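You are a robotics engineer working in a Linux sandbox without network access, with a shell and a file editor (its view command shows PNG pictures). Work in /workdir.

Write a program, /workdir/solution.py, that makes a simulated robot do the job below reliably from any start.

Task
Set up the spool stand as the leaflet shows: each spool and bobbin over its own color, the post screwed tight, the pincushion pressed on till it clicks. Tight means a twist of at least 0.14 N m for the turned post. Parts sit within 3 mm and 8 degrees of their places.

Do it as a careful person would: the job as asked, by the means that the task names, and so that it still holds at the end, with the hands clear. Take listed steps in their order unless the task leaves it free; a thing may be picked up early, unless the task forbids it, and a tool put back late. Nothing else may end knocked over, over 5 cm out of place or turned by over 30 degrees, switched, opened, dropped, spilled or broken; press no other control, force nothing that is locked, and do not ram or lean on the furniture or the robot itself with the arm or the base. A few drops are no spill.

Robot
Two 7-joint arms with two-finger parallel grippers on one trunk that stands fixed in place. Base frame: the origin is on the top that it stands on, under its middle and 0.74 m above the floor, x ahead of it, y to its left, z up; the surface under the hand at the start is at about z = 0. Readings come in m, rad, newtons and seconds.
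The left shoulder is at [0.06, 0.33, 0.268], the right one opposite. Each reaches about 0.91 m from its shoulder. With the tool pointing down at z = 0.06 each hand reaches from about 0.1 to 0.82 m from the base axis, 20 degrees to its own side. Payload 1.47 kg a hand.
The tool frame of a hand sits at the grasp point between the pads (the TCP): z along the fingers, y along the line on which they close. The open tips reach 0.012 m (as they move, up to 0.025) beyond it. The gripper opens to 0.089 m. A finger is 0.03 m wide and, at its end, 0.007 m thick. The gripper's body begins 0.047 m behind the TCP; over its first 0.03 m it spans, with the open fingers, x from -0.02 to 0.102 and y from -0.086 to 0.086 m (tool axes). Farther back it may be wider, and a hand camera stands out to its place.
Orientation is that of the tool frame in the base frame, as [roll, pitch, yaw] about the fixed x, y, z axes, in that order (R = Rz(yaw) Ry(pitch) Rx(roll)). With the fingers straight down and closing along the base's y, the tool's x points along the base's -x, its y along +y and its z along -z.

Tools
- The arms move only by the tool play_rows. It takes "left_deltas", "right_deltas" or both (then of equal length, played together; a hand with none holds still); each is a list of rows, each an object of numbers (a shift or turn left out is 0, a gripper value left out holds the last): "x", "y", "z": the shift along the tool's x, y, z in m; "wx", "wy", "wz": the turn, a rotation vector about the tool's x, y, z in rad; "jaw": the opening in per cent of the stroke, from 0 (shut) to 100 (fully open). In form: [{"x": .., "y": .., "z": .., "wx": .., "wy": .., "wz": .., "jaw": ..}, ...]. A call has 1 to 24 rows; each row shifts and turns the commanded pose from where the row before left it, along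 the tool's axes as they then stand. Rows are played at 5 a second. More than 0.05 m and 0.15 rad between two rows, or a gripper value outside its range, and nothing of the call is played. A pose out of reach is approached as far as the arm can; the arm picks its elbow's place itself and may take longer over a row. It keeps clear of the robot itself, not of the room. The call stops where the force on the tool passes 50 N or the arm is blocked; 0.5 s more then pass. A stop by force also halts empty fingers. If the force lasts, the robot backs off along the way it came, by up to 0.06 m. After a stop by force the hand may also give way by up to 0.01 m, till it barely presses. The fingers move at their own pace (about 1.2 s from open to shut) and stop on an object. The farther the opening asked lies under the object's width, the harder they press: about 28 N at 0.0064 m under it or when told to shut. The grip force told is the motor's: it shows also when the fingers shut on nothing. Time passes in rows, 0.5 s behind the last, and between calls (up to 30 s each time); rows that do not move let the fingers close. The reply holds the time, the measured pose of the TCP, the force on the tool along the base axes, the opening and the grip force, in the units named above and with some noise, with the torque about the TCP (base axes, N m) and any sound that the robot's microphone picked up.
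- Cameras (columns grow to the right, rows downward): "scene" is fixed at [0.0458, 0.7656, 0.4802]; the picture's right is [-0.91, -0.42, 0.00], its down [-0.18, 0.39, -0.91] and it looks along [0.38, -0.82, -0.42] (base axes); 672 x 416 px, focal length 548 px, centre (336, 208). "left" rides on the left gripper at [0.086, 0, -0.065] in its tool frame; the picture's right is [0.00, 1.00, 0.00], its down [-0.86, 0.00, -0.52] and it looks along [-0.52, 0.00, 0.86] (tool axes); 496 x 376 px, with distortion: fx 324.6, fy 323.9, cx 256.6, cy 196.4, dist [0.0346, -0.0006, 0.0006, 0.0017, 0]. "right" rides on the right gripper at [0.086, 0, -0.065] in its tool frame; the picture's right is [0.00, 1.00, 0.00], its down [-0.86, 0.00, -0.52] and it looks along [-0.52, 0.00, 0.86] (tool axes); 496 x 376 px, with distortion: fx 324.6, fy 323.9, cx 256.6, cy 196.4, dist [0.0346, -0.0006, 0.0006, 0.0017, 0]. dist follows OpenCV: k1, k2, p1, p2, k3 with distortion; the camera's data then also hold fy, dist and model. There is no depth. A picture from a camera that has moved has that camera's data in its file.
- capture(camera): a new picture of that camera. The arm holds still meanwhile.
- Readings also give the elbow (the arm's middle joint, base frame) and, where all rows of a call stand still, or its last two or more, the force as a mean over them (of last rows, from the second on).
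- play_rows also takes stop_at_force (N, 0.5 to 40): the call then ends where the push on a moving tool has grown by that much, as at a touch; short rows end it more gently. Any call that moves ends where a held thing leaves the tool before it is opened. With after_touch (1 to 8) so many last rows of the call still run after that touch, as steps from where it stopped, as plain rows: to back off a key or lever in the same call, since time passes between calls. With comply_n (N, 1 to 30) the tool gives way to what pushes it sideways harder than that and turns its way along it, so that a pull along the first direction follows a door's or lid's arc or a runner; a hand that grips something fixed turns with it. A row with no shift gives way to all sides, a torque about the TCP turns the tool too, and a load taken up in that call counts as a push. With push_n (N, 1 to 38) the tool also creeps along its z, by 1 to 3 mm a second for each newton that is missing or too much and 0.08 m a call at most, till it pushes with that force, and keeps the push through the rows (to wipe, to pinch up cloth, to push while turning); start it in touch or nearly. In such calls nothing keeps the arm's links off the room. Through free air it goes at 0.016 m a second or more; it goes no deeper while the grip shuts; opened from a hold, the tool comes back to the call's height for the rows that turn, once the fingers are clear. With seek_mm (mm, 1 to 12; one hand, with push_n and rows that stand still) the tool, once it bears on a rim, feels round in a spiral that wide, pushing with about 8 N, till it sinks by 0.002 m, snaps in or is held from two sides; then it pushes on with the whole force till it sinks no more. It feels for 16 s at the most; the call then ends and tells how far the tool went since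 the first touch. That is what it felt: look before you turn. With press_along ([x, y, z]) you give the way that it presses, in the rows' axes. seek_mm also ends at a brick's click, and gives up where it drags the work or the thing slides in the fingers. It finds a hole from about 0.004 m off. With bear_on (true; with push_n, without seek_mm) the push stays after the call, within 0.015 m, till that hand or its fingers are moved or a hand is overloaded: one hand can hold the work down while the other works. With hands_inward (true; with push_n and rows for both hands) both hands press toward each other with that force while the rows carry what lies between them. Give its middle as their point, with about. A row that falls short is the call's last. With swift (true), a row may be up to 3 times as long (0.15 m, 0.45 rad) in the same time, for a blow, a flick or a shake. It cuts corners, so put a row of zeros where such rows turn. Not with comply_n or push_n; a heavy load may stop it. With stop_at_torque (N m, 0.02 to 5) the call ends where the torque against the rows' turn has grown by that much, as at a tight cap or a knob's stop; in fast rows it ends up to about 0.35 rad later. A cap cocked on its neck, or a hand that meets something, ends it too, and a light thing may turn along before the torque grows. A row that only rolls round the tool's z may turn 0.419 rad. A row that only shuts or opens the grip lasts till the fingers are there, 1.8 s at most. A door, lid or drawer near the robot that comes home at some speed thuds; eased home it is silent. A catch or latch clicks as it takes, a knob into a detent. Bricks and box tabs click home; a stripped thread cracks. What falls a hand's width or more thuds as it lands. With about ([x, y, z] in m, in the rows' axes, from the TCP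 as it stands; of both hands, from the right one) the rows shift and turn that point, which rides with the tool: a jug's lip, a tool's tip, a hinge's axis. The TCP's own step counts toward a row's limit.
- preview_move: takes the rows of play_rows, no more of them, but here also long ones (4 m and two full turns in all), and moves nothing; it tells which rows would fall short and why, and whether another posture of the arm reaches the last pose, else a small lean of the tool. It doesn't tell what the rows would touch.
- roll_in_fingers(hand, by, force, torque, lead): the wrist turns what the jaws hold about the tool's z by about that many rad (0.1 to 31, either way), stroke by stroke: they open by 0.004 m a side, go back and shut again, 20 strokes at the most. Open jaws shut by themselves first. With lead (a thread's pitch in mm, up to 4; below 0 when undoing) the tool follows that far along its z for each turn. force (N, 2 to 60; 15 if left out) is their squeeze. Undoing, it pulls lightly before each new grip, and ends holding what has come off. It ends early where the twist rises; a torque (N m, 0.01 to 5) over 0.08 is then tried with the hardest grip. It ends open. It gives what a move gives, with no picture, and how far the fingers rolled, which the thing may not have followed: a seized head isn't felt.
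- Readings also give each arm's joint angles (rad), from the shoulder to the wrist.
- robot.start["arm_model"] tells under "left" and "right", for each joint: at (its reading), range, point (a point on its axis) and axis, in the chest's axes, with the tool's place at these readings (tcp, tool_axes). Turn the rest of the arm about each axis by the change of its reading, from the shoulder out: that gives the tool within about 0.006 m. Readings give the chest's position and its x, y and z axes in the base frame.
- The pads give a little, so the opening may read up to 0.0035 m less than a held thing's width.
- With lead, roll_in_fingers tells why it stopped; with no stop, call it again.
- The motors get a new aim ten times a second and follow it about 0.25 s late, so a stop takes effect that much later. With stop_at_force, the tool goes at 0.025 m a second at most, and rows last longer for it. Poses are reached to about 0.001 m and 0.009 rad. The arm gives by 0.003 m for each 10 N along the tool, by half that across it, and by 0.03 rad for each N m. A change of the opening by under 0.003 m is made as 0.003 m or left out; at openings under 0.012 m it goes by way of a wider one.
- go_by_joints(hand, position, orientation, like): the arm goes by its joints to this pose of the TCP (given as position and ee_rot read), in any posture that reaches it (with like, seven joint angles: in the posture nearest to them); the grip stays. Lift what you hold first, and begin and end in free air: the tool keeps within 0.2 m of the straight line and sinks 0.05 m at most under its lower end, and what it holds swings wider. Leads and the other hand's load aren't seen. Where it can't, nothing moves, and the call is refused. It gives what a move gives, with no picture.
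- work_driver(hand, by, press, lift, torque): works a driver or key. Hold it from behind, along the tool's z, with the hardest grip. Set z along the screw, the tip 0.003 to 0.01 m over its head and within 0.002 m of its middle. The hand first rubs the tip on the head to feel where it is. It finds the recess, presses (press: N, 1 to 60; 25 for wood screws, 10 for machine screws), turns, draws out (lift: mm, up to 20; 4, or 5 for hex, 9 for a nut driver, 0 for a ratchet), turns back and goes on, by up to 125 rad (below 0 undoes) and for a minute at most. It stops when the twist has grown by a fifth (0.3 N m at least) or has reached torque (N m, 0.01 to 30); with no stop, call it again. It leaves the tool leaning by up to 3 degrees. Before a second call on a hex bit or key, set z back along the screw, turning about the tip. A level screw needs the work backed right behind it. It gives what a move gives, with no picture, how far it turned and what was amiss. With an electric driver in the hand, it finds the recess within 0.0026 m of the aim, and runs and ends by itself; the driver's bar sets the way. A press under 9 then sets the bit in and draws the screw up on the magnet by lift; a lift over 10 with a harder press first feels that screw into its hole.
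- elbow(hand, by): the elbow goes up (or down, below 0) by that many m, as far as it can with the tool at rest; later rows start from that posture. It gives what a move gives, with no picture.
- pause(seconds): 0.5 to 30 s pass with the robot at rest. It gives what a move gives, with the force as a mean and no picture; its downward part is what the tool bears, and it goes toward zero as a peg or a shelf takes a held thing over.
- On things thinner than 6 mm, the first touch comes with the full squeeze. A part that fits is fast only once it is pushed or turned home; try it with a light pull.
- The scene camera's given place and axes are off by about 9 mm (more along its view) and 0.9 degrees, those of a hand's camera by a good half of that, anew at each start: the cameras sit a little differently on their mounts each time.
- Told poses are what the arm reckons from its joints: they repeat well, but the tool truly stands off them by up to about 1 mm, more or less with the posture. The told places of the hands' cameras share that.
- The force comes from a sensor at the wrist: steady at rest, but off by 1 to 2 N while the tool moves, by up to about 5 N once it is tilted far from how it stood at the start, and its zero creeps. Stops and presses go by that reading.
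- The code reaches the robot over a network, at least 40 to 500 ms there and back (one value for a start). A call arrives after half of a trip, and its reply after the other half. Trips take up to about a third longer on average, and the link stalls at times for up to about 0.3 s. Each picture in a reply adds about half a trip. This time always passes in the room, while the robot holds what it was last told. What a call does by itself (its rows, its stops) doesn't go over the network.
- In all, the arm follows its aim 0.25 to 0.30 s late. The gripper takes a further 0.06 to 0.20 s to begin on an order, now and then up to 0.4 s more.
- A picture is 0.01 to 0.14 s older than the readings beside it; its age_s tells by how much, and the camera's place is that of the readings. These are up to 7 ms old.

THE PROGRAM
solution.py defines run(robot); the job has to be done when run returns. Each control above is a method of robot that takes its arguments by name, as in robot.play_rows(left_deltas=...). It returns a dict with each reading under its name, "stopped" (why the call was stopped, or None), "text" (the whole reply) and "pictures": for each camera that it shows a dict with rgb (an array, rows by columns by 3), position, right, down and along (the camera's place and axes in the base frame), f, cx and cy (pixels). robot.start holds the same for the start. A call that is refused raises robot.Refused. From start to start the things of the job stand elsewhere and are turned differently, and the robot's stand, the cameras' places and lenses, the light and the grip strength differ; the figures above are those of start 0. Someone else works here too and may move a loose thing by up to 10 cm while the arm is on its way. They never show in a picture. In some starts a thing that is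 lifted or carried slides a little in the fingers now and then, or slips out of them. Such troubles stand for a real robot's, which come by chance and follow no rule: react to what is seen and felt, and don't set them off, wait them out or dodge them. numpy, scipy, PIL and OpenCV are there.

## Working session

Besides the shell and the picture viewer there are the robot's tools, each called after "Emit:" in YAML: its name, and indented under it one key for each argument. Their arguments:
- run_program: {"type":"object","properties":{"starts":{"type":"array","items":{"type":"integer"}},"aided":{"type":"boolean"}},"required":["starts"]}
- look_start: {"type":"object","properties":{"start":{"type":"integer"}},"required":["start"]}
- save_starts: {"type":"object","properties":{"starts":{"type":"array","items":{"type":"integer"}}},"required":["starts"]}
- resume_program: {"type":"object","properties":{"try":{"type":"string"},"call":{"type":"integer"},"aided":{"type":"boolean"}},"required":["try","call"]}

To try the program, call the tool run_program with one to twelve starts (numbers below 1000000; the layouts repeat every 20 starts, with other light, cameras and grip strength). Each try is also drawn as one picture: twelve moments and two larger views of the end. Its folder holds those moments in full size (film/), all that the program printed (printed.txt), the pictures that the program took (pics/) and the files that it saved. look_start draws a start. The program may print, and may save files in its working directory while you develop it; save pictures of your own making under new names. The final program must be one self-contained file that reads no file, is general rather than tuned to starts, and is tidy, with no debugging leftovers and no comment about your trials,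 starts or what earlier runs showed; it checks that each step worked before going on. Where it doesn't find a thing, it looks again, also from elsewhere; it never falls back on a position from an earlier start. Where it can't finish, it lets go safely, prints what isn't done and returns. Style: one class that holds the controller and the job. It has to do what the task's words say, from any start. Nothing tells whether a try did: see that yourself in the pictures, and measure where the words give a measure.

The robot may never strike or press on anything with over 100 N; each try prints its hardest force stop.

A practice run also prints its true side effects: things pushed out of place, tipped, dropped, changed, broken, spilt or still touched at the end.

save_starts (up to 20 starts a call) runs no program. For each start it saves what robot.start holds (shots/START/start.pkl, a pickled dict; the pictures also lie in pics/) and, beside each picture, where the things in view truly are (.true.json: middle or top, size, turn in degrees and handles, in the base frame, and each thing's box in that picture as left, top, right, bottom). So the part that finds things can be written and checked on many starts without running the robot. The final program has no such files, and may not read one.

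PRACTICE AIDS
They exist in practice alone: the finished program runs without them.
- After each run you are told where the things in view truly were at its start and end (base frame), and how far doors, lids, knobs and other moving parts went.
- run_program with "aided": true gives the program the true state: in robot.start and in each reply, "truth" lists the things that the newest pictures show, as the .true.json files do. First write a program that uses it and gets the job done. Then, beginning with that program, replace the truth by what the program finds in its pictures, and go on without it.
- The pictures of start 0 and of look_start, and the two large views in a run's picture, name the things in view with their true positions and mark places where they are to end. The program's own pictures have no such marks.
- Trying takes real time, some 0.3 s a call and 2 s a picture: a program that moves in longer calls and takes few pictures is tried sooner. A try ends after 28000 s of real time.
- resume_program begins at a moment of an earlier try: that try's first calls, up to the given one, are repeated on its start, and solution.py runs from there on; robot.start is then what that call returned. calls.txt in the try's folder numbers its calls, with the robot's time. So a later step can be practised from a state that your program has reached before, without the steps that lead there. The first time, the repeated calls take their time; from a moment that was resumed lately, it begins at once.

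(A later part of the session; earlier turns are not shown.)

```bash
cd /workdir && cat src/2_vision.py
```

```text
def white_of(pictures):
    """A camera's colour cast, from the brightest pale pixels of its pictures."""
    pixels = np.concatenate([picture["rgb"][::3, ::3].reshape(-1, 3) for picture in pictures]).astype(float)
    pixels = pixels[pixels.max(axis=1) < 252]
    palest = np.median(pixels[pixels.min(axis=1) >= np.quantile(pixels.min(axis=1), 0.92)], axis=0)
    return palest / palest.mean()


def make_camera(picture, at, axes):
    """A hand camera's told mount in the tool frame, from a picture taken at this tool pose."""
    return Record(told_at=(picture["position"] - at) @ axes, told_axes=axes.T @ told_axes(picture),
                  error=np.zeros(6), white=np.ones(3))


def shades_of(tone):
    """How much each pixel looks like each finish, from 0 to 1."""
    def over(value, width=0.05):
        return np.clip(0.5 + value / (2 * width), 0, 1)

    light = tone.mean(axis=-1) - np.quantile(tone.mean(axis=-1), 0.7)
    warm, sunny = tone[..., 0] - tone[..., 1], tone[..., 1] - tone[..., 2]
    yellow = over(sunny - 1.7 * np.maximum(warm, 0.1) - 0.115) * over(warm + 0.1)
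    ruddy = over(0.42 * warm - sunny)
    brown = over(warm - 0.17) * (1 - ruddy) * over(1.2 * warm - sunny) * over(-light - 0.35, 0.15)
    grey = over(0.14 - np.hypot(warm, sunny - 0.02), 0.04)
    return {"red": over(warm - 0.3, 0.08) * ruddy, "yellow": yellow, "brown": brown,
            "blue": over(-warm - sunny - 0.18, 0.06) * over(-sunny - 0.07),
            "green": over(-warm - 0.12) * over(sunny - 0.12),
            "wood": (1 - grey) * over(warm) * over(sunny - 0.8 * warm) * (1 - yellow) * (1 - brown),
            "white": grey * over(light + 0.6, 0.15), "hole": np.full_like(warm, 0.5),
            "black": over(-light - 0.45, 0.15) * over(0.3 - np.hypot(warm, sunny))}


def make_view(picture, camera, opening):
    """A hand camera's picture, freed of distortion and colour cast."""
    lens = np.array([[picture["f"], 0, picture["cx"]], [0, picture.get("fy", picture["f"]), picture["cy"]], [0, 0, 1]])
    height, width = picture["rgb"].shape[:2]
    bend = np.asarray(picture.get("dist", np.zeros(5)), float)
    columns, rows = cv2.initUndistortRectifyMap(lens, bend, None, lens, (width, height), cv2.CV_32FC1)
    rgb = cv2.remap((picture["rgb"] / camera.white).astype(np.float32), columns, rows, cv2.INTER_CUBIC,
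                    borderMode=cv2.BORDER_REPLICATE)
    rgb = np.maximum(cv2.GaussianBlur(rgb, (0, 0), 0.7), 0)
    axes = told_axes(picture) @ camera.told_axes.T
    view = Record(lens=lens, rgb=rgb, shade=shades_of(np.log(rgb + 8)), opening=opening, tool_axes=axes,
                  contrast=2 * rgb - 1.4 * rgb.mean(axis=-1, keepdims=True),
                  tool_at=picture["position"] - axes @ camera.told_at,
                  framed=(columns > 2) & (columns < width - 3) & (rows > 2) & (rows < height - 3))
    place_view(view, camera)
    return view


def told_axes(picture):
    return Rotation.from_matrix(np.column_stack([picture[key] for key in ("right", "down", "along")])).as_matrix()


def camera_pose(view, camera, error):
    """Where a view was taken from, if the camera sits off its told mount by `error`."""
    return (view.tool_at + view.tool_axes @ (camera.told_at + error[:3]),
            view.tool_axes @ turn(error[3:]) @ camera.told_axes)


def place_view(view, camera):
    """Give a view the camera's calibrated pose, and blank out the fingers."""
    view.at, view.axes = camera_pose(view, camera, camera.error)
    view.yaw = np.arctan2(-view.axes[1, 2], -view.axes[0, 2])
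    view.clear = view.framed.astype(np.float32)
    fingers = [view.tool_at + finger_corners(view.opening, side) @ view.tool_axes.T for side in (-1, 1)]
    view.clear = without(view, fingers).clear


def without(view, things, spared=()):
    """A view with these things hidden, save where spared ones are. Each is given as points that its outline encloses."""
    hidden = np.zeros_like(view.clear)
    for value, group in ((1.0, things), (0.0, spared)):
        for points in group:
            points = points[(points - view.at) @ view.axes[:, 2] > 0.01]
            if len(points) >= 3:
                outline = cv2.convexHull(np.clip(project(view, points), -4000, 4000).astype(np.int32))
                cv2.fillConvexPoly(hidden, outline, value)
                cv2.polylines(hidden, [outline], True, value, 4 if value else 10)
    return Record(**{**vars(view), "clear": view.clear * (1 - hidden)})


def project(view, points, pose=None):
    at, axes = pose or (view.at, view.axes)
    seen = (points - at) @ (axes @ view.lens.T)
    return seen[..., :2] / np.maximum(seen[..., 2:], 1e-3)


def rays(view, pixels):
    return np.concatenate([pixels, np.ones_like(pixels[..., :1])], axis=-1) @ (view.axes @ np.linalg.inv(view.lens)).T


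def on_level(view, pixels, height):
    """Where the lines of sight through these pixels meet a level plane."""
    way = rays(view, np.asarray(pixels, float))
    return view.at + way * ((height - view.at[2]) / np.minimum(way[..., 2], -0.05))[..., None]


def sample(image, pixels):
    """An image's values at rows of pixel places; 0 outside of it."""
    return cv2.remap(image, pixels.astype(np.float32), None, cv2.INTER_LINEAR)


def blobs(view, colour, height):
    """The patches of a colour, each with its pixel, its place at that height and its true area."""
    mask = (view.shade[colour] * view.clear > 0.5).astype(np.uint8)
    mask = cv2.morphologyEx(mask, cv2.MORPH_OPEN, np.ones((3, 3), np.uint8))
    mask = cv2.morphologyEx(mask, cv2.MORPH_CLOSE, cv2.getStructuringElement(cv2.MORPH_ELLIPSE, (7, 7)))
    _, _, stats, middles = cv2.connectedComponentsWithStats(mask)
    found = []
    for size, pixel in zip(stats[1:, cv2.CC_STAT_AREA], middles[1:]):
        at = on_level(view, pixel, height)
        found.append(Record(pixel=pixel, at=at, area=size * ((at - view.at) @ view.axes[:, 2] / view.lens[0, 0]) ** 2))
    return found


def edge_offsets(image, pixels, normals, reach):
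    """How far along each normal the strongest near edge lies, and how strong it is."""
    steps = np.arange(-reach - 1, reach + 1.01, 0.25)
    profile = sample(image, pixels[:, None] + normals[:, None] * steps[:, None])
    drop, steps = profile[:, :-8] - profile[:, 8:], steps[4:-4]
    drop = np.linalg.norm(drop, axis=-1) if drop.ndim == 3 else drop
    peak = np.argmax(drop * (1 - 0.5 * (steps / reach) ** 2), axis=1)
    strength = drop[np.arange(len(peak)), peak]
    weight = np.maximum(drop - 0.7 * strength[:, None], 0) * (np.abs(steps - steps[peak, None]) < 1.3)
    summit = strength >= np.maximum(*(drop[np.arange(len(peak)), np.clip(peak + k, 0, len(steps) - 1)] for k in (-3, 3)))
    inside = (peak > 0) & (peak < len(steps) - 1) & (summit | (reach > 4))
    return weight @ steps / (weight.sum(axis=1) + 1e-9), np.maximum(strength, 0) * inside


def pad_places(base):
    """The middles of the base's pads, in the order of COLOURS."""
    angles = base.yaw + base.order * np.arange(3) * 2 * np.pi / 3
    return base.at + PAD_RING * heading(angles) + PAD_TOP * UP


def seat_on(base, part):
    """Where a part's middle is on the finished stand."""
    on_pin = part.kind in ("spool", "bobbin")
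    foot = pad_places(base)[COLOURS.index(part.colour)] - PAD_TOP * UP if on_pin else base.at
    return foot + KINDS[part.kind].seat * UP


def spot_base(view):
    """The base as one view shows it: three pads of the right size and spacing on a black disc."""
    def is_pad(blob):
        return 0.45 < blob.area / (np.pi * PAD_RADIUS ** 2) < 1.7

    best = None
    for pads in product(*(filter(is_pad, blobs(view, colour, PAD_TOP)) for colour in COLOURS)):
        places = np.array([pad.at for pad in pads])
        spokes = places - places.mean(axis=0)
        if np.abs(np.linalg.norm(spokes, axis=1) - PAD_RING).max() > 0.008:
            continue
        order = np.sign(np.cross(spokes[0], spokes[1])[2])
        yaw = np.angle(np.sum((spokes[:, 0] + 1j * spokes[:, 1]) * np.exp(-2j * np.pi / 3 * order * np.arange(3))))
        between = places.mean(axis=0) - spokes * np.linspace(0.3, 1.35, 8)[:, None, None]
        pixels = project(view, between)
        plain = 1 - np.mean(sum(sample(view.shade[finish], pixels) for finish in ("wood", *COLOURS)))
        if plain > 0.6 and (best is None or plain > best.plain):
            best = Record(at=places.mean(axis=0) * [1, 1, 0], yaw=yaw, order=order, plain=plain,
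                          pixels=np.array([pad.pixel for pad in pads]))
    return best


def pad_rims(base, swell=0.0):
    ring = (PAD_RADIUS + swell) * heading(np.linspace(0, 2 * np.pi, 48, endpoint=False))
    return pad_places(base)[:, None] + ring


def measure_rims(view, pixels, reach):
    """The pads' edges near their expected pixels: where they are, their normals and their weights."""
    red, green, blue = np.moveaxis(view.rgb, -1, 0)
    tangents = np.roll(pixels, -1, axis=1) - np.roll(pixels, 1, axis=1)
    normals = unit(tangents[..., ::-1] * [1, -1])
    normals *= np.sign(np.sum(normals * (pixels - pixels.mean(axis=1, keepdims=True)), axis=-1, keepdims=True))
    offsets, strength = np.moveaxis([edge_offsets(contrast, *rim, reach) for contrast, *rim in
                                     zip((red - green, (red + green) / 2 - blue, blue - red), pixels, normals)], 1, 0)
    usual = np.maximum(np.quantile(strength, 0.75, axis=1, keepdims=True), 6.0)
    return pixels + normals * offsets[..., None], normals, (strength > 0.5 * usual) * sample(view.clear, pixels)


def moved_base(base, x, y, round_it, z=0.0):
    return Record(at=base.at + [x, y, z], yaw=base.yaw + round_it / PAD_RING, order=base.order)


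def fit_base(view, base):
    """The base as its pads' edges show it in one view, with the shares of them `seen` and `matched`."""
    def pixels(x):
        return project(view, pad_rims(moved_base(base, *x), EDGE_SWELL))

    def misses(x):
        return np.sum((pixels(x) - edge) * normal, axis=-1)

    x = np.zeros(4)
    for reach in (7, 3, 2):
        edge, normal, weight = measure_rims(view, pixels(x), reach)
        x = least_squares(lambda x: np.append(misses(x) * weight, (x + [0, 0, 0, base.at[2]]) * [300, 300, 300, 1500]),
                          x, loss="cauchy", f_scale=reach / 3, x_scale=1e-3).x
    seen = sample(view.clear, pixels(x))
    found = moved_base(base, *x)
    found.seen, found.matched = seen.mean(), np.sum(weight * (np.abs(misses(x)) < 1)) / (seen.sum() + 1)
    return found


def calibrate(views, camera):
    """Find how a camera truly sits, from its views of the base. Gives the base, and whether the fit is good."""
    spotted = [(view, seen) for view, seen in ((view, spot_base(view)) for view in views) if seen]
    if not spotted:
        raise RuntimeError("the base isn't in view")
    base = spotted[-1][1]
    spotted = [(view, seen) for view, seen in spotted if np.linalg.norm(seen.at - base.at) < 0.03]
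    spread = np.array([0.007] * 3 + [0.012] * 3)

    def middle_misfit(x):
        return np.concatenate([(project(view, pad_places(moved_base(base, *x[6:9])), camera_pose(view, camera, x[:6]))
                                - seen.pixels).ravel() for view, seen in spotted] + [x[:6] / spread])

    def rim_pixels(view, x):
        return project(view, pad_rims(moved_base(base, *x[6:9]), x[9]), camera_pose(view, camera, x[:6]))

    def rim_misfit(x):
        return np.concatenate([(np.sum((rim_pixels(view, x) - edge) * normal, axis=-1) * weight)[weight > 0]
                               for (view, _), (edge, normal, weight) in zip(spotted, rims)] + [x[:6] / spread])

    x = least_squares(middle_misfit, np.zeros(10), loss="soft_l1", x_scale=1e-3).x
    for reach in (6, 3, 2):
        rims = [measure_rims(view, rim_pixels(view, x), reach) for view, _ in spotted]
        fit = least_squares(rim_misfit, x, loss="cauchy", f_scale=reach / 3, x_scale=1e-3)
        x = fit.x
    camera.error = x[:6]
    return moved_base(base, *x[6:9]), len(spotted) >= 4 and np.median(np.abs(fit.fun)) < 0.5


def paleness_map(views, height):
    """The table from above in 2 mm cells: up to 1 where it is white at this height, down to -1 where wood."""
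    grid = np.stack([*np.meshgrid(np.arange(0, 0.8, 0.002), np.arange(-0.7, 0.7, 0.002), indexing="ij"),
                     np.full((400, 700), height)], axis=-1)
    total, weight = np.zeros((2, 400, 700), np.float32)
    for view in views:
        pixels = project(view, grid)
        total += sample((view.shade["white"] - view.shade["wood"]) * view.clear, pixels)
        weight += sample(view.clear, pixels)
    return Record(grid=grid, pale=total / np.maximum(weight, 1))


def find_sheet(chart, size, yaws, open_behind=False):
    """The white rectangle of this size with wood round it, taken out of the chart once found."""
    def template(x, y):
        outside = np.maximum(np.abs(x) - size[0] / 2, np.abs(y) - size[1] / 2)
        border = (outside > 0) & (outside < 0.012) & ~(open_behind & (x > 0.03 - size[0] / 2))
        return (outside <= 0) * np.where(outside > -0.012, 1.0, 0.25) - border

    def local(points, yaw):
        return points @ heading(yaw), points @ heading(yaw + np.pi / 2)

    def match(yaw, pale, cells):
        reach = int((np.hypot(*size) / 2 + 0.015) / 0.002 / cells)
        window = np.moveaxis(np.mgrid[-reach:reach + 1, -reach:reach + 1, 0:1][..., 0], 0, -1) * 0.002 * cells
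        kernel = template(*local(window, yaw)).astype(np.float32)
        places = chart.grid[::cells, ::cells]
        score = cv2.filter2D(pale, -1, kernel, borderType=cv2.BORDER_CONSTANT) / np.abs(kernel).sum()
        score -= 2 * np.maximum(places[..., 0] - 0.6, 0)
        return score.max(), yaw, places[np.unravel_index(score.argmax(), score.shape)]

    rough = max((match(yaw, cv2.blur(chart.pale, (3, 3))[::3, ::3], 3) for yaw in yaws), key=lambda found: found[0])
    score, yaw, at = max((match(rough[1] + step, chart.pale, 1) for step in np.linspace(-0.06, 0.06, 9)),
                         key=lambda found: found[0])
    x, y = local(chart.grid - at, yaw)
    chart.pale[(np.abs(x) < size[0] / 2 + 0.01) & (np.abs(y) < size[1] / 2 + 0.01)] = 0
    return Record(at=at * [1, 1, 0], yaw=yaw, size=size, score=score)


def surface(part, at=None, axis=None):
    """Points on a part's surface."""
    at, axis = (part.at, part.axis) if at is None else (at, axis)
    return at + KINDS[part.kind].coarse.edges @ frame_about(axis).T


def in_front(points, part, view):
    """Whether the thing with these points may cover a part in a view, as it isn't behind it."""
    thing_depth, part_depth = (np.median(np.linalg.norm(a - view.at, axis=1)) for a in (points, surface(part)))
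    return thing_depth < part_depth + 0.004


def likeness(part, views, places, axes):
    """For each pose of a part: how much of its colour the views show there, and how much they should."""
    shape = KINDS[part.kind].coarse
    frames = frame_about(axes).swapaxes(1, 2)
    points, areas = places[:, None] + shape.faces @ frames, shape.area @ frames
    size = np.linalg.norm(shape.area, axis=1)
    shown, due = np.zeros((2, len(places)))
    for view in views:
        facing = np.sum(areas * unit(view.at - points), axis=-1)
        pixels = project(view, points)
        weight = facing * np.clip((facing / size - 0.22) / 0.3, 0, 1) * sample(view.clear, pixels)
        for finish in set(shape.finish) - {"hole"}:
            faces = shape.finish == finish
            match = 2 * sample(view.shade[part.colour if finish == "own" else finish], pixels[:, faces]) - 1
            worth = 0.25 if finish == "wood" else 1.0
            shown += np.sum(weight[:, faces] * np.minimum(match, worth), axis=1)
            due += np.sum(weight[:, faces], axis=1) * worth
    return shown, due


def shows(part, view):
    """Whether the colours in a view don't speak against a part being where it is thought to be."""
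    shown, due = likeness(part, [view], part.at[None], part.axis[None])
    return shown[0] > -0.3 * due[0] or due[0] < 0.5 * KINDS[part.kind].half * KINDS[part.kind].radius


def has_shifted(part, view):
    """Whether the colours in a view fit a part much better a little way from where it is thought to be."""
    shifts = grid_points(*[np.arange(-4, 5) * 0.006] * 2, (0.0,))
    shown, due = likeness(part, [view], part.at + shifts, np.tile(part.axis, (len(shifts), 1)))
    return shown.max() - max(shown[len(shifts) // 2], 0) > 0.35 * due.max()


def evolve(rate, guesses, vary):
    """Improve rows of guesses by ever smaller random changes, and give the best row."""
    scores = rate(guesses)
    for step in range(12):
        keep = np.argsort(-scores)[:max(4, int(64 * 0.72 ** step))]
        brood = vary(np.repeat(guesses[keep], 200 // len(keep), axis=0), 0.8 ** step)
        families = np.concatenate([guesses[keep, None], brood.reshape(len(keep), -1, guesses.shape[1])], axis=1)
        scores = np.column_stack([scores[keep], rate(brood).reshape(len(keep), -1)])
        guesses, scores = families[np.arange(len(keep)), scores.argmax(axis=1)], scores.max(axis=1)
    return guesses[scores.argmax()]


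def match_base(view, base, seated, spread):
    """The base's rough pose within `spread` of its last one, by its colours and those of the parts seated on it."""
    chance, middle = np.random.default_rng(0), Record(at=np.zeros(3), yaw=0.0, order=base.order)
    top = grid_points(*[np.arange(-0.066, 0.07, 0.006)] * 2, (PAD_TOP,))
    top = top[np.linalg.norm(top[:, :2], axis=1) < BASE_RADIUS - 0.002]
    from_pads = np.linalg.norm(top - pad_places(middle)[:, None], axis=-1)
    covered = [COLOURS.index(part.colour) for part in seated if part.kind == "spool"]
    bare = np.all(from_pads[covered] > KINDS["spool"].radius, axis=0)
    plain = 1 - sum(view.shade[finish] for finish in ("wood", "white", *COLOURS))
    patches = [(view.shade[colour], top[bare & (apart < PAD_RADIUS)]) for colour, apart in zip(COLOURS, from_pads)]
    patches.append((plain, top[from_pads.min(axis=0) > PAD_RADIUS]))
    cell = 0.006 ** 2 * unit(view.at - base.at)[2]

    def rate(rows):
        def placed(points):
            return base.at + rows[:, None] * [1, 1, 0] + points @ turn(-(base.yaw + rows[:, 2:] / PAD_RING) * UP)

        score = sum(cell * sample((2 * shade - 1) * view.clear, project(view, placed(points))).sum(axis=1)
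                    for shade, points in patches if len(points))
        return score + sum(likeness(part, [view], placed(seat_on(middle, part)[None])[:, 0], np.tile(UP, (len(rows), 1)))[0]
                           for part in seated)

    guesses = chance.uniform(-spread, spread, size=(int(50 + 8000 * spread), 3))
    best = evolve(rate, guesses, lambda rows, scale: rows + chance.normal(size=rows.shape) * scale * min(spread / 3, 0.01))
    return moved_base(base, *best)


def resting_guess(part, views, seed, tilt, highest):
    """The pose of about this tilt, resting near `seed` and at most so high, that best matches a part's colours."""
    shape, chance = KINDS[part.kind], np.random.default_rng(0)
    axes = np.sin(tilt) * heading(np.arange(32) * np.pi / 16) + np.cos(tilt) * UP
    sway = 0.2 * (np.sin(tilt) > 0.1)

    def rate(rows):
        return likeness(part, views, rows[:, :3], rows[:, 3:])[0]

    def vary(rows, scale):
        places = rows[:, :3] + chance.normal(size=(len(rows), 3)) * scale * 0.22 * max(shape.radius, shape.half)
        new_axes = unit(rows[:, 3:] + chance.normal(size=places.shape) * scale * sway * [1, 1, 0.4])
        places[:, 2] = np.clip(places[:, 2], hang(part.kind, new_axes), hang(part.kind, new_axes) + highest)
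        return np.hstack([places, new_axes])

    best = evolve(rate, vary(np.hstack([np.tile(seed, (len(axes), 1)), axes]), 1.0), vary)
    return Record(at=best[:3], axis=best[3:], shown=rate(best[None])[0])


def measure_part(part, views, seed, highest, hops=10):
    """The pose of a part that rests near `seed`: the best fit from each way that it can lie."""
    guesses = [resting_guess(part, views, seed, tilt, highest) for tilt in np.radians(KINDS[part.kind].tilts)]
    most = max(guess.shown for guess in guesses)
    guesses = [guess for guess in guesses if guess.shown >= min(most, 0.6 * most)]
    if part.kind == "post":
        guesses += [Record(at=guess.at - 0.008 * guess.axis, axis=-guess.axis) for guess in guesses]
    guesses += [] if part.at is None else [part]
    return settle(part, views, best_fit(part, views, guesses, resting(part, highest), hops), highest)


def resting(part, highest, rise=None):
    """Misfits for a part that sinks into the table, lies above `highest`, or whose axis lacks this rise."""
    def prior(at, axis):
        low = at[2] - hang(part.kind, axis)
        askew = [] if rise is None else axis[:2] if abs(rise) == 1 else [axis[2] - rise]
        return np.append(np.divide(askew, 0.001), (low - np.clip(low, 0, highest)) / 0.0002)
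    return prior


def settle(part, views, fit, highest):
    """Make exact a fit that nearly stands or lies flat."""
    for tilt in np.radians(KINDS[part.kind].flat):
        for flip in (1, -1)[:1 + KINDS[part.kind].reversible]:
            if abs(angle_between(flip * fit.axis, UP) - tilt) < 0.14:
                axis = np.sin(tilt) * unit(flip * fit.axis * [1, 1, 0]) + np.cos(tilt) * UP
                return fit_outline(part, views, Record(at=fit.at, axis=axis), resting(part, highest, np.cos(tilt)))
    return fit


def fit_held(part, view, hold):
    """Where a part sits between the pads, in the tool frame: as it was thought to, or slid down and swung round.

    One view tells little about depth, so each guess is only let move the way that the part can slide.
    """
    def refine(start, start_axis, sway):
        def prior(new_at, new_axis):
            return np.append((new_at - start) @ ways.T / [0.0005, 0.00003, 0.0003], (new_axis - start_axis) / sway)

        fit = fit_outline(part, [view], Record(at=start, axis=start_axis), prior)
        fit.merit -= 0.12 * (np.linalg.norm(fit.at - at) > 0.004) + 0.12 * (sway > 0.001)
        return fit

    closing, pivot = view.tool_axes[:, 1], view.tool_at + view.tool_axes[:, 2] * (tip_reach(view.opening) - 0.008)
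    at, axis = view.tool_at + view.tool_axes @ hold.at, view.tool_axes @ hold.axis
    down = unit(closing * closing[2] - UP)
    ways, slides = np.array([down, np.cross(down, closing), closing]), np.arange(-0.003, 0.04, 0.002)[:, None] * down
    swings = turn(np.radians(np.arange(-96, 97, 6))[:, None] * closing)
    places = (pivot + swings @ (at - pivot) + slides[:, None]).reshape(-1, 3)
    axes = np.tile(swings @ axis, (len(slides), 1))
    fits = [refine(at + slide, axis, 0.001) for slide in slides]
    fits += [refine(places[k], axes[k], 0.01) for k in np.argsort(-likeness(part, [view], places, axes)[0])[:6]]
    fit = max(fits, key=lambda fit: fit.merit)
    fit.at, fit.axis = (fit.at - view.tool_at) @ view.tool_axes, unit(fit.axis @ view.tool_axes * [1, 0, 1])
    return fit


def search_part(part, views, highest_at):
    """The best fit of a part among all patches of its colour on the table, or None."""
    shape, seeds = KINDS[part.kind], []
    patches = [blob for view in views for blob in blobs(view, part.colour, shape.radius + 0.004)
               if 0.03 < blob.area / (4 * shape.half * shape.radius) < 3
               and 0.0 < blob.at[0] < 0.75 and abs(blob.at[1]) < 0.65]
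    for blob in sorted(patches, key=lambda blob: abs(np.log(blob.area / (3 * shape.half * shape.radius)))):
        if all(np.linalg.norm(blob.at - seed) > shape.radius for seed in seeds):
            seeds.append(blob.at)
    fits = []
    for seed in seeds[:8]:
        near = [view for view in views if sample(view.clear, project(view, seed + heading(np.arange(6.0))[None] * 0.012)).any()]
        if near:
            fits.append(measure_part(part, near, seed, highest_at(seed), hops=3))
    return max((fit for fit in fits if fit.share > 0.1), key=lambda fit: fit.merit, default=None)


def best_fit(part, views, guesses, prior, hops=10):
    """The best outline fit from these guesses, tried again from poses round about it."""
    chance = np.random.default_rng(0)
    best = max((fit_outline(part, views, guess, prior) for guess in guesses), key=lambda fit: fit.merit)
    for _ in range(hops):
        hop = Record(at=best.at + chance.normal(size=3) * 0.13 * KINDS[part.kind].radius,
                     axis=unit(best.axis + chance.normal(size=3) * min(0.003 / KINDS[part.kind].half, 0.3)))
        best = max(best, fit_outline(part, views, hop, prior), key=lambda fit: fit.merit)
    return best


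def contour(kind, view, at, axis):
    """The edges of a part that a view can see: their points and directions, in the part's own axes."""
    shape, frame = KINDS[kind].fine, frame_about(axis)
    way = unit((view.at - at) @ frame - shape.edges)
    one, other = np.sum(shape.one_side * way, axis=1), np.sum(shape.other_side * way, axis=1)
    drawn = (one * other < 0) | shape.crease & (np.maximum(one, other) > 0.1)
    sight = shape.edges[drawn, None] + way[drawn, None] * np.geomspace(0.001, 0.09, 20)[:, None]
    depth = np.minimum(girth(kind, sight[..., 2]) - np.linalg.norm(sight[..., :2], axis=-1),
                       KINDS[kind].half - np.abs(sight[..., 2]))
    drawn[drawn] = depth.max(axis=1) < 0.0002
    return shape.edges[drawn], shape.run[drawn]


def mark_edges(kind, view, at, axis, reach):
    """The picture's edges next to a part's expected ones, each with its weight."""
    points, runs = (a @ frame_about(axis).T for a in contour(kind, view, at, axis))
    pixels = project(view, at + points)
    normals = unit((project(view, at + points + runs) - pixels)[:, ::-1] * [1, -1])
    offsets, strength = edge_offsets(view.contrast, pixels, normals, reach)
    strength /= sample(view.rgb, pixels[None])[0].mean(axis=1) + 15
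    length = np.linalg.norm(np.cross(runs, unit(view.at - at)), axis=1) / 0.003
    visible = sample(view.clear, pixels[None])[0] * length
    return Record(view=view, points=points, edge=pixels + normals * offsets[:, None], normals=normals,
                  length=length.sum(), visible=visible.sum(), weight=visible * np.clip(strength / 0.15 - 0.2, 0, 1))


def fit_outline(part, views, guess, prior):
    """Move a guess of a part's pose till its edges lie on the pictures' edges.

    `prior(at, axis)` gives further misfits. With the pose come, for each view, the share of the
    outline that is `seen` and the share of that which is `matched`; then the `share` of the part
    that has its colour, and a `merit` that sums these up.
    """
    def misses(mark, x):
        points = at + x[:3] + mark.points @ turn(frame_about(axis)[:, :2] @ x[3:]).T
        return np.sum((project(mark.view, points) - mark.edge) * mark.normals, axis=1)

    def moved(x):
        return at + x[:3], turn(frame_about(axis)[:, :2] @ x[3:]) @ axis

    def misfit(x):
        return np.concatenate([misses(mark, x) * np.sqrt(mark.weight) for mark in marks]
                              + [prior(*moved(x)), x * [300, 300, 300, 4, 4]])

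    def forgiving_edges(z):
        """Cauchy's loss with its two derivatives for the edges, plain squares for the rest."""
        on_edge = np.arange(len(z)) < sum(len(mark.weight) for mark in marks)
        return np.where(on_edge, [np.log1p(z), 1 / (1 + z), -1 / (1 + z) ** 2], [z, np.ones_like(z), np.zeros_like(z)])

    at, axis = guess.at, guess.axis
    for reach in (4, 3, 2, 2):
        marks = [mark_edges(part.kind, view, at, axis, reach) for view in views]
        x = least_squares(misfit, np.zeros(5), loss=forgiving_edges, f_scale=reach / 3,
                          x_scale=[1e-3] * 3 + [0.05] * 2, max_nfev=6).x
        matched = np.array([np.sum(mark.weight / (1 + (misses(mark, x) / 1.2) ** 4)) for mark in marks])
        at, axis = moved(x)
    length, visible = np.array([(mark.length, mark.visible + 1e-6) for mark in marks]).T
    shown, due = likeness(part, views, at[None], axis[None])
    share = shown[0] / (due[0] + 1e-9)
    return Record(at=at, axis=axis, seen=visible / length, matched=matched / visible, share=share,
                  merit=(matched.sum() + 0.25 * share * visible.sum()) / (visible.sum() + 0.3 * length.mean()))


def leaflet_axes(leaflet):
    """The sheet's axes as columns: into it, along its foot, and up its face."""
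    return turn(leaflet.yaw * UP) @ turn([0.0, LEAFLET_LEAN, 0.0])


def leaflet_face(leaflet):
    """Points all over the leaflet's printed face."""
    along, up = np.meshgrid(np.linspace(-0.5, 0.5, 15) * LEAFLET_WIDTH, np.linspace(0, LEAFLET_LENGTH, 12))
    return leaflet.at + np.column_stack([0 * up.ravel(), along.ravel(), up.ravel()]) @ leaflet_axes(leaflet).T


def find_furniture(views):
    """The boards and the leaflet, whose place is the middle of its foot."""
    chart = paleness_map(views, 0.75 * BOARD_TOP)
    boards = [find_sheet(chart, size, np.arange(0, np.pi, 0.09)) for size in BOARD_SIZES]
    leaflet = find_sheet(chart, (0.04, LEAFLET_WIDTH), np.arange(-0.7, 0.7, 0.07), open_behind=True)
    leaflet.at = leaflet.at - 0.018 * heading(leaflet.yaw)
    return boards, leaflet
```

```bash
cd /workdir && cat src/3_space.py
```

```text
def make_arm(start, hand):
    """An arm's joints and tool as they stand at the readings `rest`. Tool poses that fail are kept in `failures`."""
    model, chest, axes = start["arm_model"][hand], np.array(start["chest position"]), np.array(start["chest axes"])
    return Record(rest=np.array(model["at"]), limits=np.array(model["range"]), failures=[],
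                  points=chest + model["point"] @ axes, axes=unit(model["axis"] @ axes), tcp=chest + model["tcp"] @ axes,
                  tool_axes=Rotation.from_matrix((model["tool_axes"] @ axes).T).as_matrix())


def forward(arm, joints):
    """For rows of joint angles: the tool's place and axes, and the joints' points and axes."""
    rotation, shift = np.eye(3), np.zeros((len(joints), 3))
    points, axes = [], []
    for point, axis, angle in zip(arm.points, arm.axes, (joints - arm.rest).T):
        after = rotation @ turn(angle[:, None] * axis)
        points.append(rotation @ point + shift)
        axes.append(after @ axis)
        rotation, shift = after, points[-1] - after @ point
    return rotation @ arm.tcp + shift, rotation @ arm.tool_axes, np.stack(points, 1), np.stack(axes, 1)


def strain(joints):
    """How awkward these postures are. A wrist that is straight or bent backward counts extra."""
    return np.sum(((joints - EASY_POSTURE) * POSTURE_WEIGHTS) ** 2, axis=-1) + np.clip(1.2 - 4 * joints[..., 5], 0, 2)


def joint_bounds(arm):
    return np.maximum(arm.limits[:, 0] + 0.15, -MOST_BEND), np.minimum(arm.limits[:, 1] - 0.15, MOST_BEND)


def inverse(arm, places, axes, joints, rounds=40):
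    """Joint angles near `joints` that put the tool at these poses, and whether they do."""
    low, high = joint_bounds(arm)
    for step in range(rounds):
        at, now, points, joint_axes = forward(arm, joints)
        error = np.hstack([places - at, 0.3 * Rotation.from_matrix(axes @ now.swapaxes(1, 2)).as_rotvec()])[..., None]
        slopes = np.concatenate([np.cross(joint_axes, at[:, None] - points), 0.3 * joint_axes], axis=-1)
        ease = ((EASY_POSTURE - joints) * POSTURE_WEIGHTS ** 2 * 0.3 * (step < rounds - 15))[..., None]
        slopes = slopes * ~((joints <= low) | (joints >= high))[..., None] if step % 2 else slopes
        change = ease + slopes @ np.linalg.solve(slopes.swapaxes(1, 2) @ slopes + 1e-4 * np.eye(6),
                                                 error - slopes.swapaxes(1, 2) @ ease)
        change = change[..., 0] * 0.4 / np.maximum(np.abs(change).max(axis=1), 0.4)
        joints = np.clip(joints + change, low, high)
    return joints, np.linalg.norm(error[..., 0], axis=1) < 3e-4


def hand_balls(opening):
    """Balls (x, y, z, radius) in the tool frame that stand for the hand at this opening."""
    tip, across = tip_reach(opening), np.linspace(-0.015, 0.015, 5)
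    finger = [(x, opening / 2 + y, tip - z, radius) for x in across for y, z, radius in (
        (0, 0, 0), (0.007, 0, 0), (0, 0.006, 0), (0.007, 0.006, 0), (0, 0.013, 0), (0.013, 0.011, 0),
        (0, 0.025, 0), (0.014, 0.022, 0.001))]
    finger += [(x, opening / 2 + y, tip - z, radius) for x in (-0.008, 0.008) for y, z, radius in (
        (0.008, 0.036, 0.011), (0.018, 0.048, 0.013), (0.028, 0.062, 0.016), (0.026, 0.078, 0.017))]
    body = [(grid_points((-0.01, 0.01), np.linspace(-0.04, 0.04, 6), (-0.06,)), 0.015),
            (grid_points((-0.02, 0.02), np.linspace(-0.036, 0.036, 4), (-0.088, -0.115, -0.145)), 0.023),
            (grid_points((-0.04,), (0,), (-0.092, -0.112)), 0.021),
            (grid_points((0.086, 0.099), (-0.007, 0.007), (-0.077, -0.09)), 0.016),
            (np.array([(0.07, 0, -0.1), (0.05, 0, -0.112)]), 0.015),
            (grid_points((0,), (0,), (-0.175, -0.205, -0.235, -0.255)), 0.048)]
    return np.vstack([finger, np.multiply(finger, [1, -1, 1, 1])]
                     + [np.column_stack([points, np.full(len(points), radius)]) for points, radius in body])


def working_balls(width, spare):
    """The hand with its jaws `spare` wider than a part, and its fingers' ends when shut on that."""
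    shut = hand_balls(width)
    return np.vstack([hand_balls(width + spare), shut[shut[:, 3] < 0.002]])


def held_balls(part, hold):
    """Points on a held part, as balls in the tool frame."""
    return np.pad(surface(part, hold.at, hold.axis)[::3], ((0, 0), (0, 1)))


def carried(balls, places, axes):
    """Balls in the tool frame, brought to each of these tool poses."""
    middles = places[:, None] + balls[:, :3] @ axes.swapaxes(1, 2)
    return np.concatenate([middles, np.broadcast_to(balls[:, 3:], middles[..., :1].shape)], axis=-1)


def arm_balls(points, axes):
    """Balls that stand for the upper arm, and those for the forearm and wrist, from the joints."""
    def string(first, last, count, radius):
        middles = first[:, None] + (last - first)[:, None] * np.linspace(0, 1, count)[:, None]
        return np.pad(middles, ((0, 0), (0, 0), (0, 1)), constant_values=radius)

    shoulder, elbow, wrist = points[:, 1], points[:, 3], points[:, 4]
    bend = wrist + 0.18 * axes[:, 4] * np.sign(np.sum((elbow - wrist) * axes[:, 4], axis=1, keepdims=True))
    upper = [string(shoulder, points[:, 2], 6, 0.06), string(elbow - 0.04 * axes[:, 3], elbow + 0.04 * axes[:, 3], 2, 0.06)]
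    lower = [string(elbow, bend, 4, 0.06), string(bend, wrist, 5, 0.05),
             string(wrist - 0.035 * axes[:, 5], wrist + 0.035 * axes[:, 5], 2, 0.05)]
    return np.concatenate(upper, axis=1), np.concatenate(lower, axis=1)


def solid(at, half, axes=np.eye(3), margin=0.0):
    """A box with three half sizes, or a cylinder with a radius and a half length, to keep `margin` away from."""
    return Record(at=np.asarray(at, float), half=np.array(half), axes=axes, margin=margin)


def rod(first, last, radius, margin):
    first, last = np.asarray(first, float), np.asarray(last, float)
    return solid((first + last) / 2, (radius, np.linalg.norm(last - first) / 2), frame_about(unit(last - first)), margin)


# The room beside and behind the table, and the mast between the arms.
ROOM_AND_MAST = [solid((0, 1.56, 0), (2, 1, 0.4), margin=0.002), solid((0, -1.62, 0), (2, 1, 0.4), margin=0.002),
                 solid((-1.2, 0, 0), (1, 2, 0.4), margin=0.002), solid((-0.02, 0, 0), (0.1, 0.05, 0.125), margin=0.008),
                 rod((0, 0, 0.1), (-0.18, 0, 0.95), 0.025, 0.01)]


def part_solid(part, margin):
    shape = KINDS[part.kind]
    return solid(part.at, (shape.radius, shape.half), frame_about(part.axis), margin)


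def distance(thing, points):
    local = np.abs((points - thing.at) @ thing.axes)
    if len(thing.half) == 2:
        local = np.stack([np.hypot(local[..., 0], local[..., 1]), local[..., 2]], axis=-1)
    beyond = local - thing.half
    return np.linalg.norm(np.maximum(beyond, 0), axis=-1) + np.minimum(beyond.max(axis=-1), 0) - thing.margin


def clearance(things, balls, enough=0.03):
    """The least room between each row of balls and these solids, up to `enough`."""
    room = np.full(len(balls), enough)
    middle = balls[..., :3].mean(axis=0)
    spread = np.max(np.linalg.norm(balls[..., :3] - middle, axis=-1) + balls[..., 3], axis=0)
    for thing in things:
        near = distance(thing, middle) - spread < enough
        if near.any():
            room = np.minimum(room, np.min(distance(thing, balls[:, near, :3]) - balls[:, near, 3], axis=1))
    return room


def body_clearance(arm, joints, load, things):
    """The least room that a whole arm has in these postures, among solids and from itself."""
    places, axes, points, joint_axes = forward(arm, joints)
    upper, lower = arm_balls(points, joint_axes)
    hand = carried(load, places, axes)
    stout = hand[:, load[:, 3] > 0.01, None]
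    gaps = np.linalg.norm(stout[..., :3] - upper[:, None, :, :3], axis=-1) - stout[..., 3] - upper[:, None, :, 3]
    outer = np.concatenate([lower[:, 3:], hand], axis=1)
    own = np.minimum(gaps.min(axis=(1, 2)), clearance([pillar(arm)], outer)) + 0.008
    return np.minimum(own, clearance(things, np.concatenate([upper[:, 3:], lower[:, :3], outer], axis=1)))


def pillar(arm):
    return rod(arm.points[0] * [1, 1, 0], arm.points[0] + 0.04 * UP, 0.065, 0.005)


def arm_solids(arm, joints):
    """A resting arm with its hand, as solids for the other arm to avoid."""
    (at,), (axes,), (points,), _ = forward(arm, joints[None])
    return [pillar(arm), rod(points[1], points[2], 0.085, 0.045), rod(points[3], points[4], 0.09, 0.03),
            solid(at + axes @ [0.025, 0, -0.14], (0.09, 0.09, 0.165), axes, 0.02)]


def postures(arm, places, axes, load, things, least):
    """For each tool pose the easiest posture with `least` room, and its strain; infinite where there is none."""
    seeds = np.array([EASY_POSTURE + [0, 0, 0, 0, wrist, 0, roll] for wrist, roll in product((0, -1.2, 1.2), (-2, 0, 2))])
    joints, reached = inverse(arm, np.repeat(places, len(seeds), axis=0), np.repeat(axes, len(seeds), axis=0),
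                              np.tile(seeds, (len(places), 1)))
    if reached.any():
        reached[reached] = body_clearance(arm, joints[reached], load, things) >= least
    cost = np.where(reached, strain(joints), np.inf).reshape(len(places), -1)
    return joints.reshape(len(places), -1, 7)[np.arange(len(places)), cost.argmin(axis=1)], cost.min(axis=1)


def raised(arm, joints, lifts):
    """The postures that lift the tool straight up by these heights, as far as that can be done."""
    places, axes, _, _ = forward(arm, joints[None])
    found = [joints]
    for lift in lifts[1:]:
        (higher,), (reached,) = inverse(arm, places + lift * UP, axes, found[-1][None], rounds=15)
        if not reached or np.abs(higher - found[-1]).max() > 0.5 or np.abs(higher - joints).max() > 1.0:
            break
        found.append(higher)
    return np.array(found)


def is_open_way(arm, first, last, load, things):
    """Whether an even turn of all joints keeps clear. Only next to a tight end may it be as tight as there."""
    length = np.abs((last - first) * [1, 1, 1, 1, 0.8, 0.8, 0.4]).max()
    for spacing in (0.15, 0.025):
        steps = np.linspace(0, 1, 3 + int(length / spacing))
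        room = body_clearance(arm, first + steps[:, None] * (last - first), load, things)
        due = np.minimum(room[0] + 0.04 * length * steps, room[-1] + 0.04 * length * (1 - steps)) - 0.002
        if np.any(room < np.minimum(due, TRAVEL_ROOM)):
            return False
    return True


def in_pieces(arm, first, last):
    """The postures that cut an even turn of all joints into pieces in which the tool goes nearly straight."""
    steps = np.linspace(0, 1, 11)[:, None]
    places = forward(arm, first + steps * (last - first))[0]
    if (np.linalg.norm(places - places[0] - steps * (places[-1] - places[0]), axis=1).max() < 0.14
            and places[:, 2].min() > min(places[0, 2], places[-1, 2]) - 0.03):
        return [last]
    return in_pieces(arm, first, (first + last) / 2) + in_pieces(arm, (first + last) / 2, last)


def find_way(arm, first, last, load, things):
    """A way between two postures: how far to lift the tool first, and the postures to pass from there; or None."""
    def roomy(rows):
        room = body_clearance(arm, rows, load, things)
        return np.flatnonzero(room >= min(TRAVEL_ROOM, room.max() - 0.002))

    lifts = (0.0, 0.025, 0.05, 0.08, 0.115, 0.155, 0.2)
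    starts, ends = raised(arm, first, lifts), raised(arm, last, lifts)
    pairs = sorted(product(roomy(starts), roomy(ends)), key=sum)
    for i, j in pairs:
        if is_open_way(arm, starts[i], ends[j], load, things):
            return lifts[i], in_pieces(arm, starts[i], ends[j])

    (i, j), chance = pairs[len(pairs) // 2], np.random.default_rng(0)
    middles = starts[i] + chance.uniform(size=(400, 1)) * (ends[j] - starts[i])
    middles += chance.uniform(size=(400, 1)) * (EASY_POSTURE - middles + chance.normal(size=(400, 7)) * 0.6)
    middles = np.clip(middles, *joint_bounds(arm))
    middles = middles[body_clearance(arm, middles, load, things) > TRAVEL_ROOM]
    trees = [[starts[i]]], [[ends[j]]]
    for middle in sorted(middles, key=lambda row: np.sum((row - starts[i]) ** 2 + (row - ends[j]) ** 2)):
        for tree in trees:
            nearest = sorted(tree[1:], key=lambda way: np.abs(way[-1] - middle).sum())[:2]
            tree += next(([way + [middle]] for way in tree[:1] + nearest
                          if is_open_way(arm, way[-1], middle, load, things)), [])
        if all(tree[-1][-1] is middle for tree in trees):
            way = trees[0][-1] + trees[1][-1][-2::-1]
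            return lifts[i], [piece for a, b in zip(way, way[1:]) for piece in in_pieces(arm, a, b)]
    return None


def is_end_hold(hold_axis):
    """Whether a part with this axis in the tool frame is held by its flat ends, not round its girth."""
    return abs(hold_axis[1]) > 0.5


def across(hold_axis):
    """The tool's axis that stands square to a held part's."""
    return np.eye(3)[0 if is_end_hold(hold_axis) else 1]


def held_width(kind, hold_axis):
    return 2 * (KINDS[kind].half if is_end_hold(hold_axis) else KINDS[kind].radius)


def tool_poses(hold_at, hold_axis, at, axis, sideways):
    """The tool's places and axes, if it holds a part so, the part is there, and `across` it points `sideways`."""
    def frame(first, second):
        first, second = np.broadcast_arrays(first, second)
        second = unit(second - first * np.sum(first * second, axis=-1, keepdims=True))
        return np.stack([first, second, np.cross(first, second)], axis=-1)

    axes = frame(axis, sideways) @ frame(hold_axis, across(hold_axis)).T
    return at - (axes @ hold_at[..., None])[..., 0], axes


def rate_holds(part, tilt, straight):
    """The ways a part can sit between the pads, by slant and offset, with their costs for an end at this tilt.

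    A `straight` hold has the part along the tool's z, to be screwed or pressed on.
    """
    shape = KINDS[part.kind]
    first, last, wanted = np.divide(shape.straight_grip if straight else shape.grip, 1e3)
    slants = np.radians([0.0] if straight else np.arange(-180, 180, 7.5))
    offsets = grid_points([0.0] if straight else np.arange(-0.012, 0.0121, 0.003), (0,), np.arange(-0.009, 0.0151, 0.0015))
    tip = tip_reach(2 * shape.radius)
    axis = np.column_stack([np.sin(slants), 0 * slants, -np.cos(slants)])[:, None]
    at = [0, 0, tip] + offsets * [1, 1, -1] - axis * (first + last) / 2

    touch = at[:, :, None] + axis[:, :, None] * np.linspace(first, last, 15)[:, None]
    inside = np.minimum(0.015 - np.abs(touch[..., 0]), np.minimum(tip - touch[..., 2], touch[..., 2] - tip + 0.026))
    grip = np.clip(inside / shape.bite, 0, 1).mean(axis=-1) * (last - first) / wanted

    body = hand_balls(2 * shape.radius)
    body = body[body[:, 2] < -0.055]
    to_body = body[:, :3] - at[:, :, None]
    nearest = axis[:, :, None] * np.clip(np.sum(to_body * axis[:, :, None], axis=-1), -shape.half, shape.half)[..., None]
    apart = np.min(np.linalg.norm(to_body - nearest, axis=-1) - body[:, 3], axis=-1) > shape.radius + 0.003

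    leans = np.angle(np.exp(1j * (slants[:, None] + [tilt, -tilt])))
    lean = leans[np.arange(len(slants)), np.abs(leans).argmin(axis=1)]
    up = np.column_stack([np.sin(lean), 0 * lean, -np.cos(lean)])[:, None]
    finger_low = np.minimum(*(np.sum(([x, 0, tip] - at) * up, axis=-1) for x in (-0.015, 0.015)))
    overhang = np.maximum(FLOOR_ROOM - hang(part.kind, [0, 0, np.cos(tilt)]) - finger_low, 0)

    cost = (4 * np.maximum(1 - grip, 0) + 1.3 * lean[:, None] ** 2 + overhang / 0.005
            + 2000 * offsets[:, 0] ** 2 + 10 * np.abs(offsets[:, 2] - 0.003))
    usable = (grip > 0.45) & apart & (overhang <= shape.drops[-1]) & (np.abs(lean) < 1.45)[:, None]
    return Record(at=at, axis=axis[:, 0], cost=np.where(usable, cost, np.inf))


def end_holds(part):
    """The ways a part that lies flat can sit between the pads with its ends, with their costs."""
    shape = KINDS[part.kind]
    offsets = grid_points(np.arange(-0.009, 0.0091, 0.003), (0,), np.arange(-0.003, shape.radius - FLOOR_ROOM, 0.0015))
    cost = 1.5 + 5000 * offsets[:, 0] ** 2 + 100 * np.abs(offsets[:, 2] - 0.005)
    return Record(at=([0, 0, tip_reach(2 * shape.half)] + offsets * [1, 1, -1])[None], axis=np.eye(3)[1:2], cost=cost[None])


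def column_room(balls, places, axes, rise, things):
    """The least room for the hand at these poses and on the way straight up from them."""
    lifts = np.append(np.arange(0, min(rise, 0.04), 0.008), np.arange(0.04, rise + 0.01, 0.015))
    low = carried(balls, places, axes)
    return np.min([clearance(things, low + [0, 0, lift, 0]) for lift in lifts], axis=0)


def grasp_options(arm, part, holds, spare, things):
    """The grasps that this arm can make with its jaws `spare` wider than the part, best first."""
    width = held_width(part.kind, holds.axis[0])
    balls = working_balls(width, spare)
    tips = balls[(balls[:, 2] > 0.0) & np.isin(np.abs(balls[:, 0]), (0, 0.015))]
    options = []
    for side, slant in product((1, -1)[:1 + KINDS[part.kind].reversible], range(len(holds.axis))):
        usable = np.flatnonzero(np.isfinite(holds.cost[slant]))
        closings = heading(np.arange(24) * np.pi / 12) @ frame_about(part.axis).T
        places, axes = tool_poses(holds.at[slant, usable, None], holds.axis[slant], part.at, side * part.axis, closings)
        facing = (axes[:, 2, 2] < -0.4) & (np.abs(closings[:, 2]) < 0.72)
        if not usable.size or not facing.any():
            continue
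        places, axes = places[:, facing], axes[facing]
        room = clearance(things, carried(tips, places.reshape(-1, 3), np.tile(axes, (len(usable), 1, 1))))
        cost = holds.cost[slant, usable, None] + np.where(room > 0, np.exp(-np.abs(room) / 0.001), np.inf).reshape(len(usable), -1)
        for k, best in enumerate(cost.argmin(axis=0)):
            if np.isfinite(cost[best, k]):
                options.append(Record(
                    at=places[best, k], axes=axes[k], side=side, opening=width + spare,
                    hold=Record(at=holds.at[slant, usable[best]], axis=holds.axis[slant]),
                    cost=cost[best, k] + 0.6 * np.arccos(min(-axes[k, 2, 2], 1)) ** 2 + 3 * axes[k, 2, 1] ** 2))
    return reachable(arm, sorted(options, key=lambda option: option.cost)[:400], balls, HOVER, things)


def distrust(arm, pose):
    """A cost for a tool pose that is much like ones at which this arm has failed."""
    return sum(2 * np.exp(-np.sum((pose.at - failure.at) ** 2) / 0.04 ** 2 - np.sum((pose.axes - failure.axes) ** 2) / 0.3)
               for failure in arm.failures)


def reachable(arm, options, balls, rise, things):
    """Those tool poses that the arm can come down to from `rise` above, with their postures, best first."""
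    def poses():
        return np.array([option.at for option in options]), np.array([option.axes for option in options])

    if options:
        for option, room in zip(options, column_room(balls, *poses(), rise, things)):
            loose = [thing for thing in things if thing.margin > FLOOR_ROOM]
            beside = clearance(loose, carried(balls, option.at[None], option.axes[None]))[0] if room > 0 else 0.0
            option.cost += np.exp(-beside / 0.005) + distrust(arm, option) if room > 0 else np.inf
        options = sorted((option for option in options if np.isfinite(option.cost)), key=lambda option: option.cost)[:150]
    if not options:
        return []
    places, axes = poses()
    low, effort = postures(arm, places, axes, balls, things, 0.0)
    high, reached = inverse(arm, places + rise * UP, axes, low, rounds=15)
    reached &= (body_clearance(arm, high, balls, things) > 0) & (np.abs(high - low).max(axis=1) < 0.7)
    for option, joints, cost in zip(options, high, np.where(reached, effort, np.inf)):
        option.joints, option.cost = joints, option.cost + 0.6 * cost
    return sorted((option for option in options if np.isfinite(option.cost)), key=lambda option: option.cost)


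def best_placing(arm, part, hold, goals, things):
    """The best way to bring a part that is held so to one of these goals, or None.

    A part that is laid down should point away from the shoulder, to leave room for the next grasp.
    """
    balls = working_balls(held_width(part.kind, hold.axis), 0.008)
    yaws = np.tile(np.arange(24) * np.pi / 12, 2)
    closings = heading(yaws + np.repeat([np.pi / 2, -np.pi / 2], 24))
    for goal in goals:
        count = 48 if goal.tilt else 24
        ways = (np.sin(goal.tilt) * heading(yaws) + np.cos(goal.tilt) * UP)[:count]
        places, axes = tool_poses(hold.at, hold.axis, goal.at, ways, closings[:count])
        inward = np.maximum(ways @ unit((arm.points[0] - goal.at) * [1, 1, 0]), 0) * (not KINDS[part.kind].reversible)
        for drop in KINDS[part.kind].drops:
            options = [Record(at=at + drop * UP, axes=frame, goal=goal, way=way, drop=drop, cost=drop / 0.005 + cost)
                       for at, frame, way, cost in zip(places, axes, ways, 4 * inward) if frame[2, 2] < -0.1]
            options = reachable(arm, options, balls, goal.rise - drop, things)
            if options:
                return options[0]
    return None


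def viewpoints(camera, target, reach, yaws, elevations, aside):
    """Tool poses whose camera sees `target` from these directions, `aside` of the picture's middle."""
    level = np.arcsin(camera.told_axes[2, 2])
    axes = np.array([pointing_down(yaw, level - elevation) for yaw, elevation in zip(yaws, elevations)])
    return target - axes @ (camera.told_at + camera.told_axes @ [*aside, reach]), axes
```

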